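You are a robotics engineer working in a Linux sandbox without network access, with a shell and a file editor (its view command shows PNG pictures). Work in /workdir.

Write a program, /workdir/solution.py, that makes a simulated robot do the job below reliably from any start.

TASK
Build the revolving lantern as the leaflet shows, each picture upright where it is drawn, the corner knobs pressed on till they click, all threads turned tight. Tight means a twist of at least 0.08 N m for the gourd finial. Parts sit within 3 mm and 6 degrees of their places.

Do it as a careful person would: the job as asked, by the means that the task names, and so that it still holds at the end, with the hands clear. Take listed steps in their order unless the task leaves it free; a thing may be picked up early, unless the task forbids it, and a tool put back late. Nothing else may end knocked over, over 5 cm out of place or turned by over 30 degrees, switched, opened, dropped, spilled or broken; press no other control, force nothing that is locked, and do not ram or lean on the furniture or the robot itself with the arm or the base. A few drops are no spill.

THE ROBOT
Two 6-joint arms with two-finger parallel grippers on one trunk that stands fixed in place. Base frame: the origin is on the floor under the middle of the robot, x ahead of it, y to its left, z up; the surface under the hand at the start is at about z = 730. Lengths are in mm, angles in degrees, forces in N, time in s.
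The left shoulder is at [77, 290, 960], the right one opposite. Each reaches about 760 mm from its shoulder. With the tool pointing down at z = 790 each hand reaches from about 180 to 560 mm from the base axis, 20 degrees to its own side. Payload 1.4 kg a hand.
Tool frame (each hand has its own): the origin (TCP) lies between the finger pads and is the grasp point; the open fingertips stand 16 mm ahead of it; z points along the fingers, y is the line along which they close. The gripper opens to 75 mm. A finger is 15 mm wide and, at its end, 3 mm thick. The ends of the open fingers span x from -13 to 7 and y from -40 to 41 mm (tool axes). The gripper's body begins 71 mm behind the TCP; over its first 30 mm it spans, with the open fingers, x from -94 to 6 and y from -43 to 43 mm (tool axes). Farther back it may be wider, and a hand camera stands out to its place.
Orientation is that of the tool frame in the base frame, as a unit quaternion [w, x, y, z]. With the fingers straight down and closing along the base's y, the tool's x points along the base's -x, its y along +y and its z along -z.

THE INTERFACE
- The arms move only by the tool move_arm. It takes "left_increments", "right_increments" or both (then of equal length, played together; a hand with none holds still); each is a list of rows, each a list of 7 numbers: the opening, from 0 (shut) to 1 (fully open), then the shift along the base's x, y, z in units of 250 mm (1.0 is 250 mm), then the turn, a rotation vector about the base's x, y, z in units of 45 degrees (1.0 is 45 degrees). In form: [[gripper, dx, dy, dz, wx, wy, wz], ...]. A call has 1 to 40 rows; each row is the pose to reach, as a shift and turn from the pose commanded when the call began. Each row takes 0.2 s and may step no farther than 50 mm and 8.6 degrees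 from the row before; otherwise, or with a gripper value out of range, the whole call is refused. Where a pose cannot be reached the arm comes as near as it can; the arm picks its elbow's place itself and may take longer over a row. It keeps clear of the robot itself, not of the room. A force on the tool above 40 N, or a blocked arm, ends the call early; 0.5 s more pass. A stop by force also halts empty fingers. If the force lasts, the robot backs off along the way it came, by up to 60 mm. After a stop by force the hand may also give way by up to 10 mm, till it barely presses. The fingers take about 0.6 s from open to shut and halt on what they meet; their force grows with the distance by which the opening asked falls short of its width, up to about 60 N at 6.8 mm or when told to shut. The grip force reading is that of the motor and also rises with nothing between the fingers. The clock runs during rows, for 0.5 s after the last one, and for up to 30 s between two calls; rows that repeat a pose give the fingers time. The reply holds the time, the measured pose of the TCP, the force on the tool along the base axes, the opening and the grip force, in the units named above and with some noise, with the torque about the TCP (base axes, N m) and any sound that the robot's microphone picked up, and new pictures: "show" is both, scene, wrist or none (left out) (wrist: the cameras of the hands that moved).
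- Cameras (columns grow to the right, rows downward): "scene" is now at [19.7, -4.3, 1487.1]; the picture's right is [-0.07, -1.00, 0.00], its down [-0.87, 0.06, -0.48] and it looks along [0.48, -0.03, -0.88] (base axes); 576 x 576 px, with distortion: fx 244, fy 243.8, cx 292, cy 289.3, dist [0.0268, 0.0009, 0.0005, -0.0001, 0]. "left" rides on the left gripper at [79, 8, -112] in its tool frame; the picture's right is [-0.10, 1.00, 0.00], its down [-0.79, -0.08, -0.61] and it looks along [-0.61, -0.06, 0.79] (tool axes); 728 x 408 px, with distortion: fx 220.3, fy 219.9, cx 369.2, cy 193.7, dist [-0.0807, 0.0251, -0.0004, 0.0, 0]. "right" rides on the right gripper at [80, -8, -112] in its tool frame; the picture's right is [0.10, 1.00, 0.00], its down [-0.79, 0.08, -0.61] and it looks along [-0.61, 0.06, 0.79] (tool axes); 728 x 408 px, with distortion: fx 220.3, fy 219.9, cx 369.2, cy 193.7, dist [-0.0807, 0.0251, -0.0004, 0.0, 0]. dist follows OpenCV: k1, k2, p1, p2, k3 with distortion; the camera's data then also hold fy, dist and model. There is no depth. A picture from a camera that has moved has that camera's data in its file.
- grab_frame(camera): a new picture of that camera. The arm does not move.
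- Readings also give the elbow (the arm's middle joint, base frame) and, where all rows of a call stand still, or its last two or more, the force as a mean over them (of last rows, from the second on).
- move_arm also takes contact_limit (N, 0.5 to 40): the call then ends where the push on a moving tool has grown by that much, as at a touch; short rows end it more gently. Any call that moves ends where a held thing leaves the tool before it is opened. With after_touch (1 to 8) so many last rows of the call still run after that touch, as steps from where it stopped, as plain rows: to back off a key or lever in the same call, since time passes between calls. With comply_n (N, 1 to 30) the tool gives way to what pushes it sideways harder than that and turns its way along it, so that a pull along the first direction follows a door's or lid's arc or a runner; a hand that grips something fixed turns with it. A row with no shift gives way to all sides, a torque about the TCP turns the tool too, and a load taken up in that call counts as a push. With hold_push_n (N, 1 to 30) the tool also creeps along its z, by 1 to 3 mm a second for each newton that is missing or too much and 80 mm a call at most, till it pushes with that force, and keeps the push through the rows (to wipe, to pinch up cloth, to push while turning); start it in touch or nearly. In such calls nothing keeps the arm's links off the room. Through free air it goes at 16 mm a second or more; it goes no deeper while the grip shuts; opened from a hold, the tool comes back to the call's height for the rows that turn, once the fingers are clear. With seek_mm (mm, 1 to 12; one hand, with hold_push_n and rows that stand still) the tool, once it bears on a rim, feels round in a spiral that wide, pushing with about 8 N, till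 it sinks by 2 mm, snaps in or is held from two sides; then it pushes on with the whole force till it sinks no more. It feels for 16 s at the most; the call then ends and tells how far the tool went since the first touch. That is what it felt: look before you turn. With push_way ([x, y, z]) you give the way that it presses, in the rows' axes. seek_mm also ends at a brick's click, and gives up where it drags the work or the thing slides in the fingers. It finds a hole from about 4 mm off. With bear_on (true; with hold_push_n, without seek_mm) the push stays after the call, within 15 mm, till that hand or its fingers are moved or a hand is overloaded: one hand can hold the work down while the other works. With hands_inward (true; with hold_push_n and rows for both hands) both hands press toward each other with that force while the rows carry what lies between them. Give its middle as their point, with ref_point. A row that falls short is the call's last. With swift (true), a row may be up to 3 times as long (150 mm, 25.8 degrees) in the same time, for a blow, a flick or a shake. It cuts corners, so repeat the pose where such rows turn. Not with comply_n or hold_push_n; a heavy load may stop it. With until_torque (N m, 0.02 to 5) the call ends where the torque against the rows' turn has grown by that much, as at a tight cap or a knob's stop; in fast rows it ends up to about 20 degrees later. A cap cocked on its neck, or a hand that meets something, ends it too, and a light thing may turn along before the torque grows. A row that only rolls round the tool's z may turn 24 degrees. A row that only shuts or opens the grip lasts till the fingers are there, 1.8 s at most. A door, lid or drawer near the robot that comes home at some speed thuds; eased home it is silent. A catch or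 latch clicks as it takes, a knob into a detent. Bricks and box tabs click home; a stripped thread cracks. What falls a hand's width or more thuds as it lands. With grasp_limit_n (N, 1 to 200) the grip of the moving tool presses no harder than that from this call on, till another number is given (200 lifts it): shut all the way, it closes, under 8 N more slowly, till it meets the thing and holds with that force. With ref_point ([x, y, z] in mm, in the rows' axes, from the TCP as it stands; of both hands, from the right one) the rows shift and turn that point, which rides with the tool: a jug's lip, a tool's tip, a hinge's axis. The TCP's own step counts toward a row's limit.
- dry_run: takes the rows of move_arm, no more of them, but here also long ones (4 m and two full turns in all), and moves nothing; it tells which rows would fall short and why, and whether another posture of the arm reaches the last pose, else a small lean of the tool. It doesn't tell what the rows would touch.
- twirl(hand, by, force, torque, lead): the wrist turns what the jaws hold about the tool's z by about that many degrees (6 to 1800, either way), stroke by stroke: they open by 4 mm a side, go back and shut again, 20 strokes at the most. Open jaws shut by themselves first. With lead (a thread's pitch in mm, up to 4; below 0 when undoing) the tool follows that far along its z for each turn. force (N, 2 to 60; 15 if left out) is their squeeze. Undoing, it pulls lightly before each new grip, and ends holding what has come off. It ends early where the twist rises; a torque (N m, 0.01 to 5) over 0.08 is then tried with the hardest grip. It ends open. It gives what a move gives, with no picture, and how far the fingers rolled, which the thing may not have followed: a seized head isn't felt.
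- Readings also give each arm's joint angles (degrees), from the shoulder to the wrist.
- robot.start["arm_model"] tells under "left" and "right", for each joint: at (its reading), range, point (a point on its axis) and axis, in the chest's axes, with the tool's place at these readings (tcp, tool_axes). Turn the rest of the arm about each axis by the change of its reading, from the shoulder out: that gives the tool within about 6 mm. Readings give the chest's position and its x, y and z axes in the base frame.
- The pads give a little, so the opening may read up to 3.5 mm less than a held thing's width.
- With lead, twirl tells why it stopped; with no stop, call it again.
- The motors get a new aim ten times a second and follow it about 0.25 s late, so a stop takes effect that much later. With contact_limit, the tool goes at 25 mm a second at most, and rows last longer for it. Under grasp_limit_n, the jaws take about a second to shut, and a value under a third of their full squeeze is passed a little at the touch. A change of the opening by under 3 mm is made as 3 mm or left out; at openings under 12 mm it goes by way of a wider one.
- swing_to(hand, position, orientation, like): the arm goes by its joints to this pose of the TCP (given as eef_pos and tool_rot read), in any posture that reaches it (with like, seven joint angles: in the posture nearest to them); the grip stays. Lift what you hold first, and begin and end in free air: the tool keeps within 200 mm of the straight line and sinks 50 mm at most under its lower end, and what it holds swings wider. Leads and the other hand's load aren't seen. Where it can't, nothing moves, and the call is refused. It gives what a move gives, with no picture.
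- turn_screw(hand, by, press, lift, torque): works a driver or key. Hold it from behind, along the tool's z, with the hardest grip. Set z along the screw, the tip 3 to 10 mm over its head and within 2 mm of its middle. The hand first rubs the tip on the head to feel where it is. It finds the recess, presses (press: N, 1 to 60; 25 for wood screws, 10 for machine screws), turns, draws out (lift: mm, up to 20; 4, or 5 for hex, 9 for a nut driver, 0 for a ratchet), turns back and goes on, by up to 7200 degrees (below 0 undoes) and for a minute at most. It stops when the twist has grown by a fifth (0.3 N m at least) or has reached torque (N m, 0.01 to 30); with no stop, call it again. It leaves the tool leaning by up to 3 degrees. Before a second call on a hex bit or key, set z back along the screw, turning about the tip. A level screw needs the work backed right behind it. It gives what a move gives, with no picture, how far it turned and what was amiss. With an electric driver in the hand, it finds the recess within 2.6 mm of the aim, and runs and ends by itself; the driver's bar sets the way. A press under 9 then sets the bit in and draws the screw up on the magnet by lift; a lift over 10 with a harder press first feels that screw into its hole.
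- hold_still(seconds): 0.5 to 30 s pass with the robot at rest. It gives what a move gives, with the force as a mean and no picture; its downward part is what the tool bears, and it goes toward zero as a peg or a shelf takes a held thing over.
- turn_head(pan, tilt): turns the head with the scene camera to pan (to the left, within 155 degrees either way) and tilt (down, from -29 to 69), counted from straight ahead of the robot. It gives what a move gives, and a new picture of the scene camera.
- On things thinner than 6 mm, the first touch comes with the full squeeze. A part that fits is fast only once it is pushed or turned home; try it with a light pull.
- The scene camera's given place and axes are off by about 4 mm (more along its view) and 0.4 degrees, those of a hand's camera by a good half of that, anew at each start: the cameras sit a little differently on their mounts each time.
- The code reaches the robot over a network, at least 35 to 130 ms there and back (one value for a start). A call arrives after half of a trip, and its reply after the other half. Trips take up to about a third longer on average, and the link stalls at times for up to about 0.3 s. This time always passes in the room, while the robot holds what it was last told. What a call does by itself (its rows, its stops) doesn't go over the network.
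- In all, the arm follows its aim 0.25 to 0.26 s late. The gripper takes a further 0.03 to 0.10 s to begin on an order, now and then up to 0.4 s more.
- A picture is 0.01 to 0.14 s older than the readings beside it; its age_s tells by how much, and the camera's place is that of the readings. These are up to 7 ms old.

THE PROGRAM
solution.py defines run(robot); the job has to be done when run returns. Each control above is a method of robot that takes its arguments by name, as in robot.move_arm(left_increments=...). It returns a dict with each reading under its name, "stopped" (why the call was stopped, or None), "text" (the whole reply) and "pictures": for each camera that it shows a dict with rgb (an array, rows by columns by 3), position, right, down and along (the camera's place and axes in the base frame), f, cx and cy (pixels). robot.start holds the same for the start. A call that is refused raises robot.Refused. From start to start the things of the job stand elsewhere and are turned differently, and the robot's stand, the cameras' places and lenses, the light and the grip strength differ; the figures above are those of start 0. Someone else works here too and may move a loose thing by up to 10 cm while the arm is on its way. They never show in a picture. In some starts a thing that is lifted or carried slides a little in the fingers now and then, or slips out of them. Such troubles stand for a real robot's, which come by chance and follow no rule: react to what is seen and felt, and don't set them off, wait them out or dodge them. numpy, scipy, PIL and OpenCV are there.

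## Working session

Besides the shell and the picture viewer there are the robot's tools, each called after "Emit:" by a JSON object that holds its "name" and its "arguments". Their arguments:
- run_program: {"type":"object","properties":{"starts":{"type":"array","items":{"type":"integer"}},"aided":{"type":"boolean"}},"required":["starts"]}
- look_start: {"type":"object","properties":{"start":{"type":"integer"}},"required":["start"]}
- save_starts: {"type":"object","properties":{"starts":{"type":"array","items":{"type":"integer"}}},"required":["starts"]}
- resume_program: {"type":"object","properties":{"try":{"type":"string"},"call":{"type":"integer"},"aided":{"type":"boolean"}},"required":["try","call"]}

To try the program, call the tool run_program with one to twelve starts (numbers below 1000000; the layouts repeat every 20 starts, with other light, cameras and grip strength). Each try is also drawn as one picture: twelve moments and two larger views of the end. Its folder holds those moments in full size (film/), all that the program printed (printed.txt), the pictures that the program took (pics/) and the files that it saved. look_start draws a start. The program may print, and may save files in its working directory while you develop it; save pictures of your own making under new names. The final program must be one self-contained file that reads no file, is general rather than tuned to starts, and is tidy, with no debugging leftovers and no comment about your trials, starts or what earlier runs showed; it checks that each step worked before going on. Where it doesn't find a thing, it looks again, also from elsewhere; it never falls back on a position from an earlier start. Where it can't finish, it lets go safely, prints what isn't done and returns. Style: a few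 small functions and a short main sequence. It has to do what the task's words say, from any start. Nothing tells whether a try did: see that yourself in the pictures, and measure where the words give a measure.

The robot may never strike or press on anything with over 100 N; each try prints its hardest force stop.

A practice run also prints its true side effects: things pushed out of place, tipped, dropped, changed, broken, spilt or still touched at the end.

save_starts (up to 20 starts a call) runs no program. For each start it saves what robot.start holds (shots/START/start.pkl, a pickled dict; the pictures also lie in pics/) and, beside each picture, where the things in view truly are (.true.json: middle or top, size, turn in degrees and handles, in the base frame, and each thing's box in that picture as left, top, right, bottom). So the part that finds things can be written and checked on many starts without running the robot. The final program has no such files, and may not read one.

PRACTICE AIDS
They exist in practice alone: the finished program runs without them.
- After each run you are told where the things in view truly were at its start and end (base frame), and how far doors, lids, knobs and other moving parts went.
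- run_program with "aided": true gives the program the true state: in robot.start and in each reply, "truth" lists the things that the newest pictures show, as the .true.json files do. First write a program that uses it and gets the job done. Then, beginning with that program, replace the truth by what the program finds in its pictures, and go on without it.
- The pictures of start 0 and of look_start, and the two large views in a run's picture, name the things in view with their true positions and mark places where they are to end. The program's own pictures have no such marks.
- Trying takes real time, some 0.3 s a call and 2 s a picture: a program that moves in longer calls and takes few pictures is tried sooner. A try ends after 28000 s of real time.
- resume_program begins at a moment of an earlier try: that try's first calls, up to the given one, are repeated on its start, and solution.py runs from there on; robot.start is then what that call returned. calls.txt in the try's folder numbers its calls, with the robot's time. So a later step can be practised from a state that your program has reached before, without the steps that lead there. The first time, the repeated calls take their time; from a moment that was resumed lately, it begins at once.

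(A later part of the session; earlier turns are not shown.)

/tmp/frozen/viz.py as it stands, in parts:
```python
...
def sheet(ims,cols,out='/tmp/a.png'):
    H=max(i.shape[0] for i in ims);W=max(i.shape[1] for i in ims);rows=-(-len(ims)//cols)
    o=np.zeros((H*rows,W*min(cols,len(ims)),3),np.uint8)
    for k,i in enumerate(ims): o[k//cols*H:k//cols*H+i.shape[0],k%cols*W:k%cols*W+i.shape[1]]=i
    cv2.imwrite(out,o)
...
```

View /tmp/a.png

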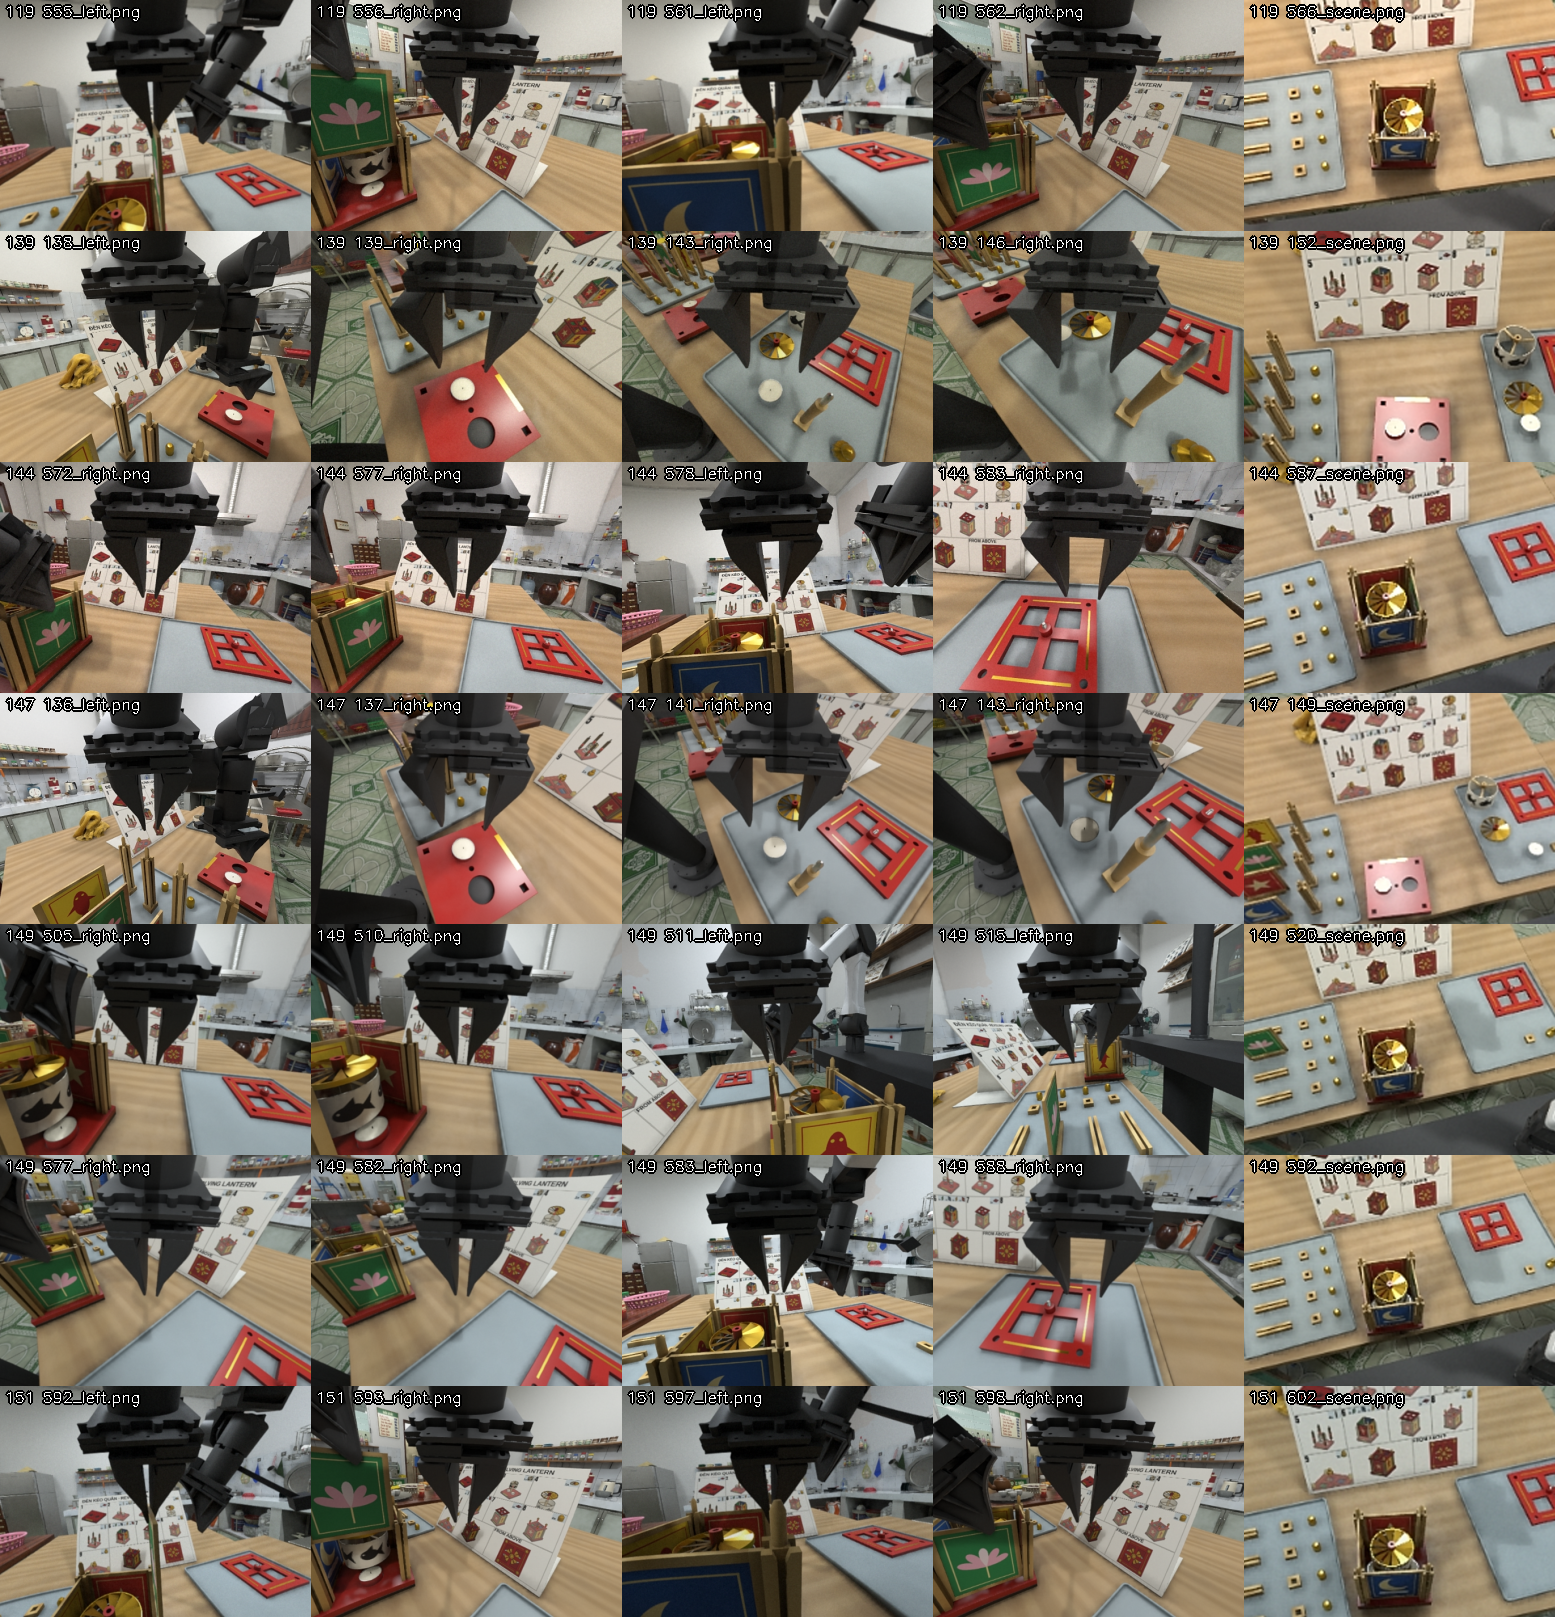

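View /tmp/b.png

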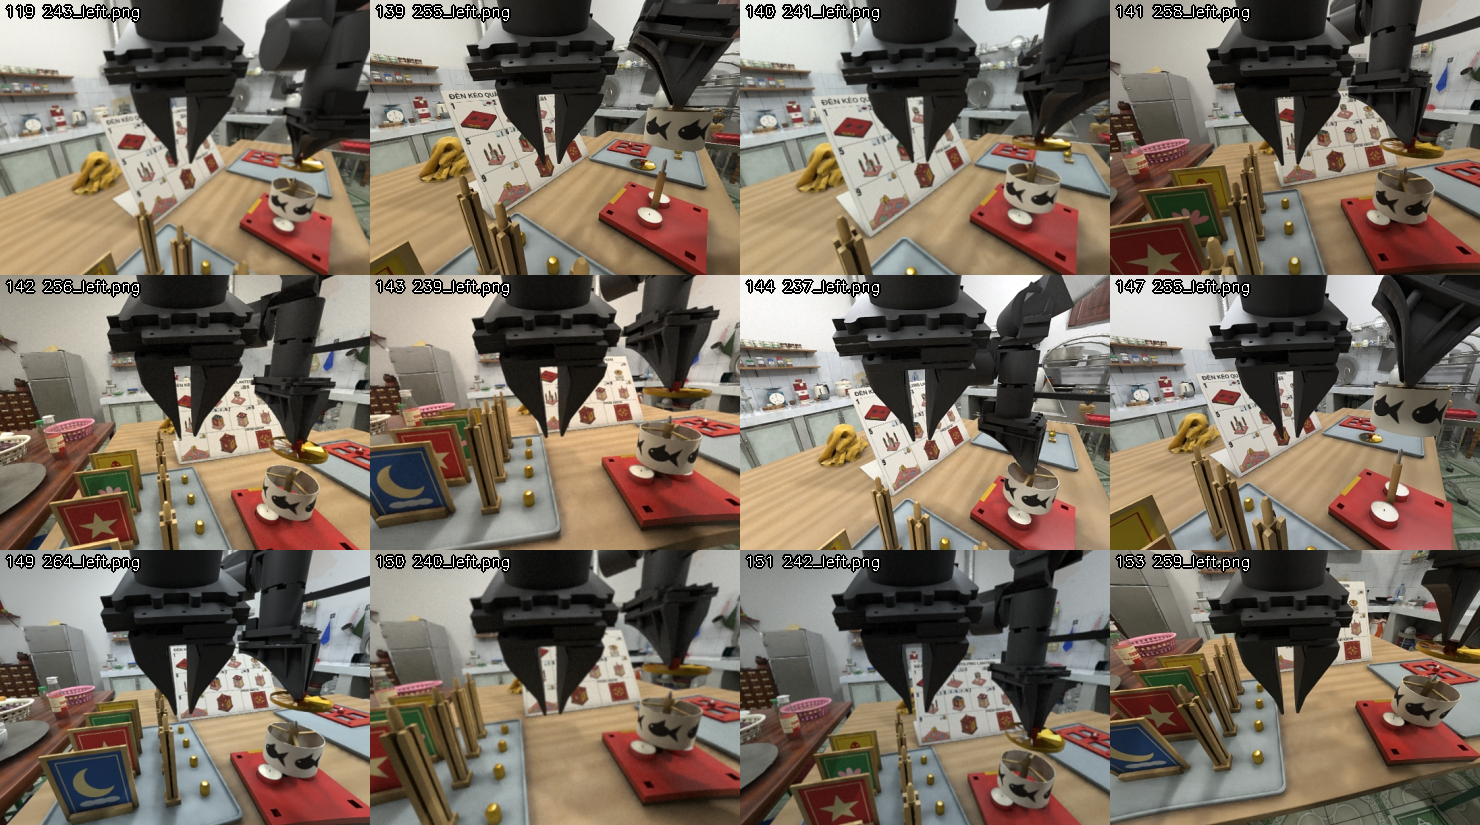

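```bash
cd /workdir/dev; grep -nE "open\(|pickle|truth|imwrite|\blog\(|print\(|start [0-9]|TODO" ../solution.py | grep -v "np.log"; cmp ../solution.py /workdir/runs/048_start153/solution.py && echo same; python3 - <<'E'
import glob,cv2,numpy as np,viz,os
def pics(r): return sorted(glob.glob(r+'/pics/*.png'),key=lambda s:int(os.path.basename(s).split('_')[0]))
def num(f): return int(os.path.basename(f).split('_')[0])
ims=[]
for r in sorted(glob.glob('/workdir/runs/048_*')):
    s=[num(f) for f in pics(r) if 'scene' in f][2]+(150 if r[-3:] in ('139','147') else 105)
    f=[f for f in pics(r) if 'left' in f and num(f)>=s][0]
    im=cv2.rotate(cv2.imread(f),cv2.ROTATE_180)[190:408,380:700]
    cv2.putText(im,r[-3:]+' '+os.path.basename(f),(4,16),0,.5,(0,0,0),3);cv2.putText(im,r[-3:]+' '+os.path.basename(f),(4,16),0,.5,(255,255,255),1);ims.append(im)
viz.sheet(ims,4,'/tmp/b.png')
E
```

```text
1762:        print(f'Stopped: {trouble}. Not fitted: {", ".join(name for name, _ in steps)}.')
same
```

View /tmp/b.png

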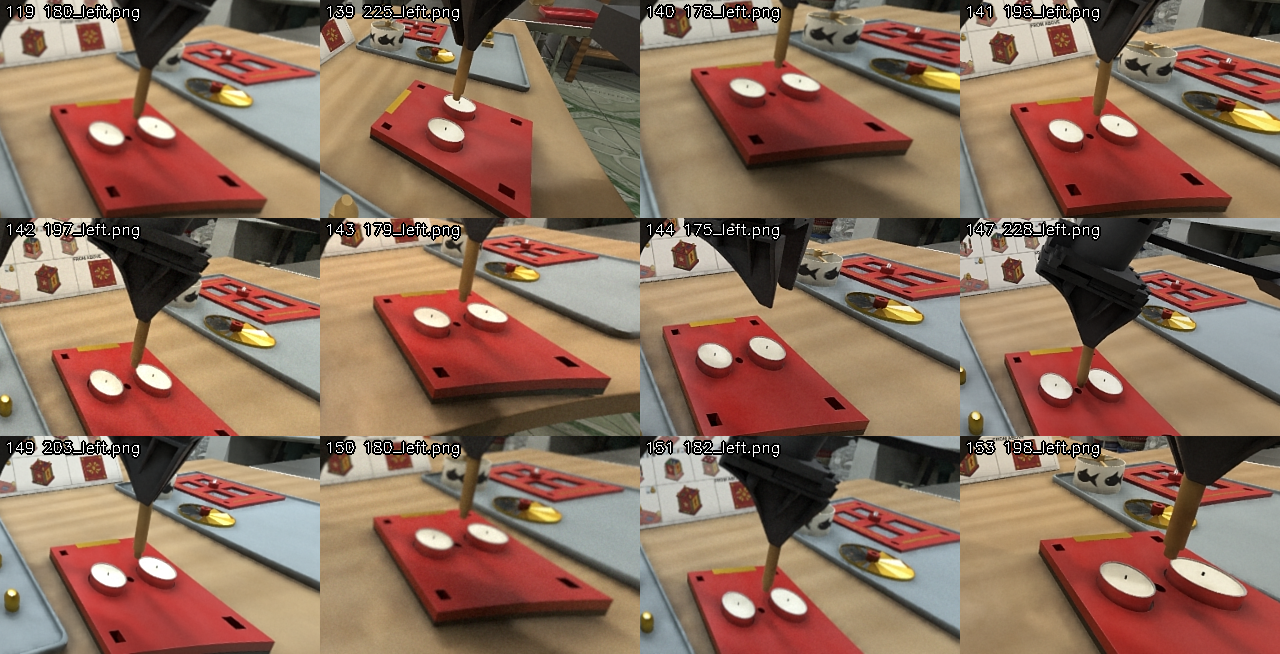

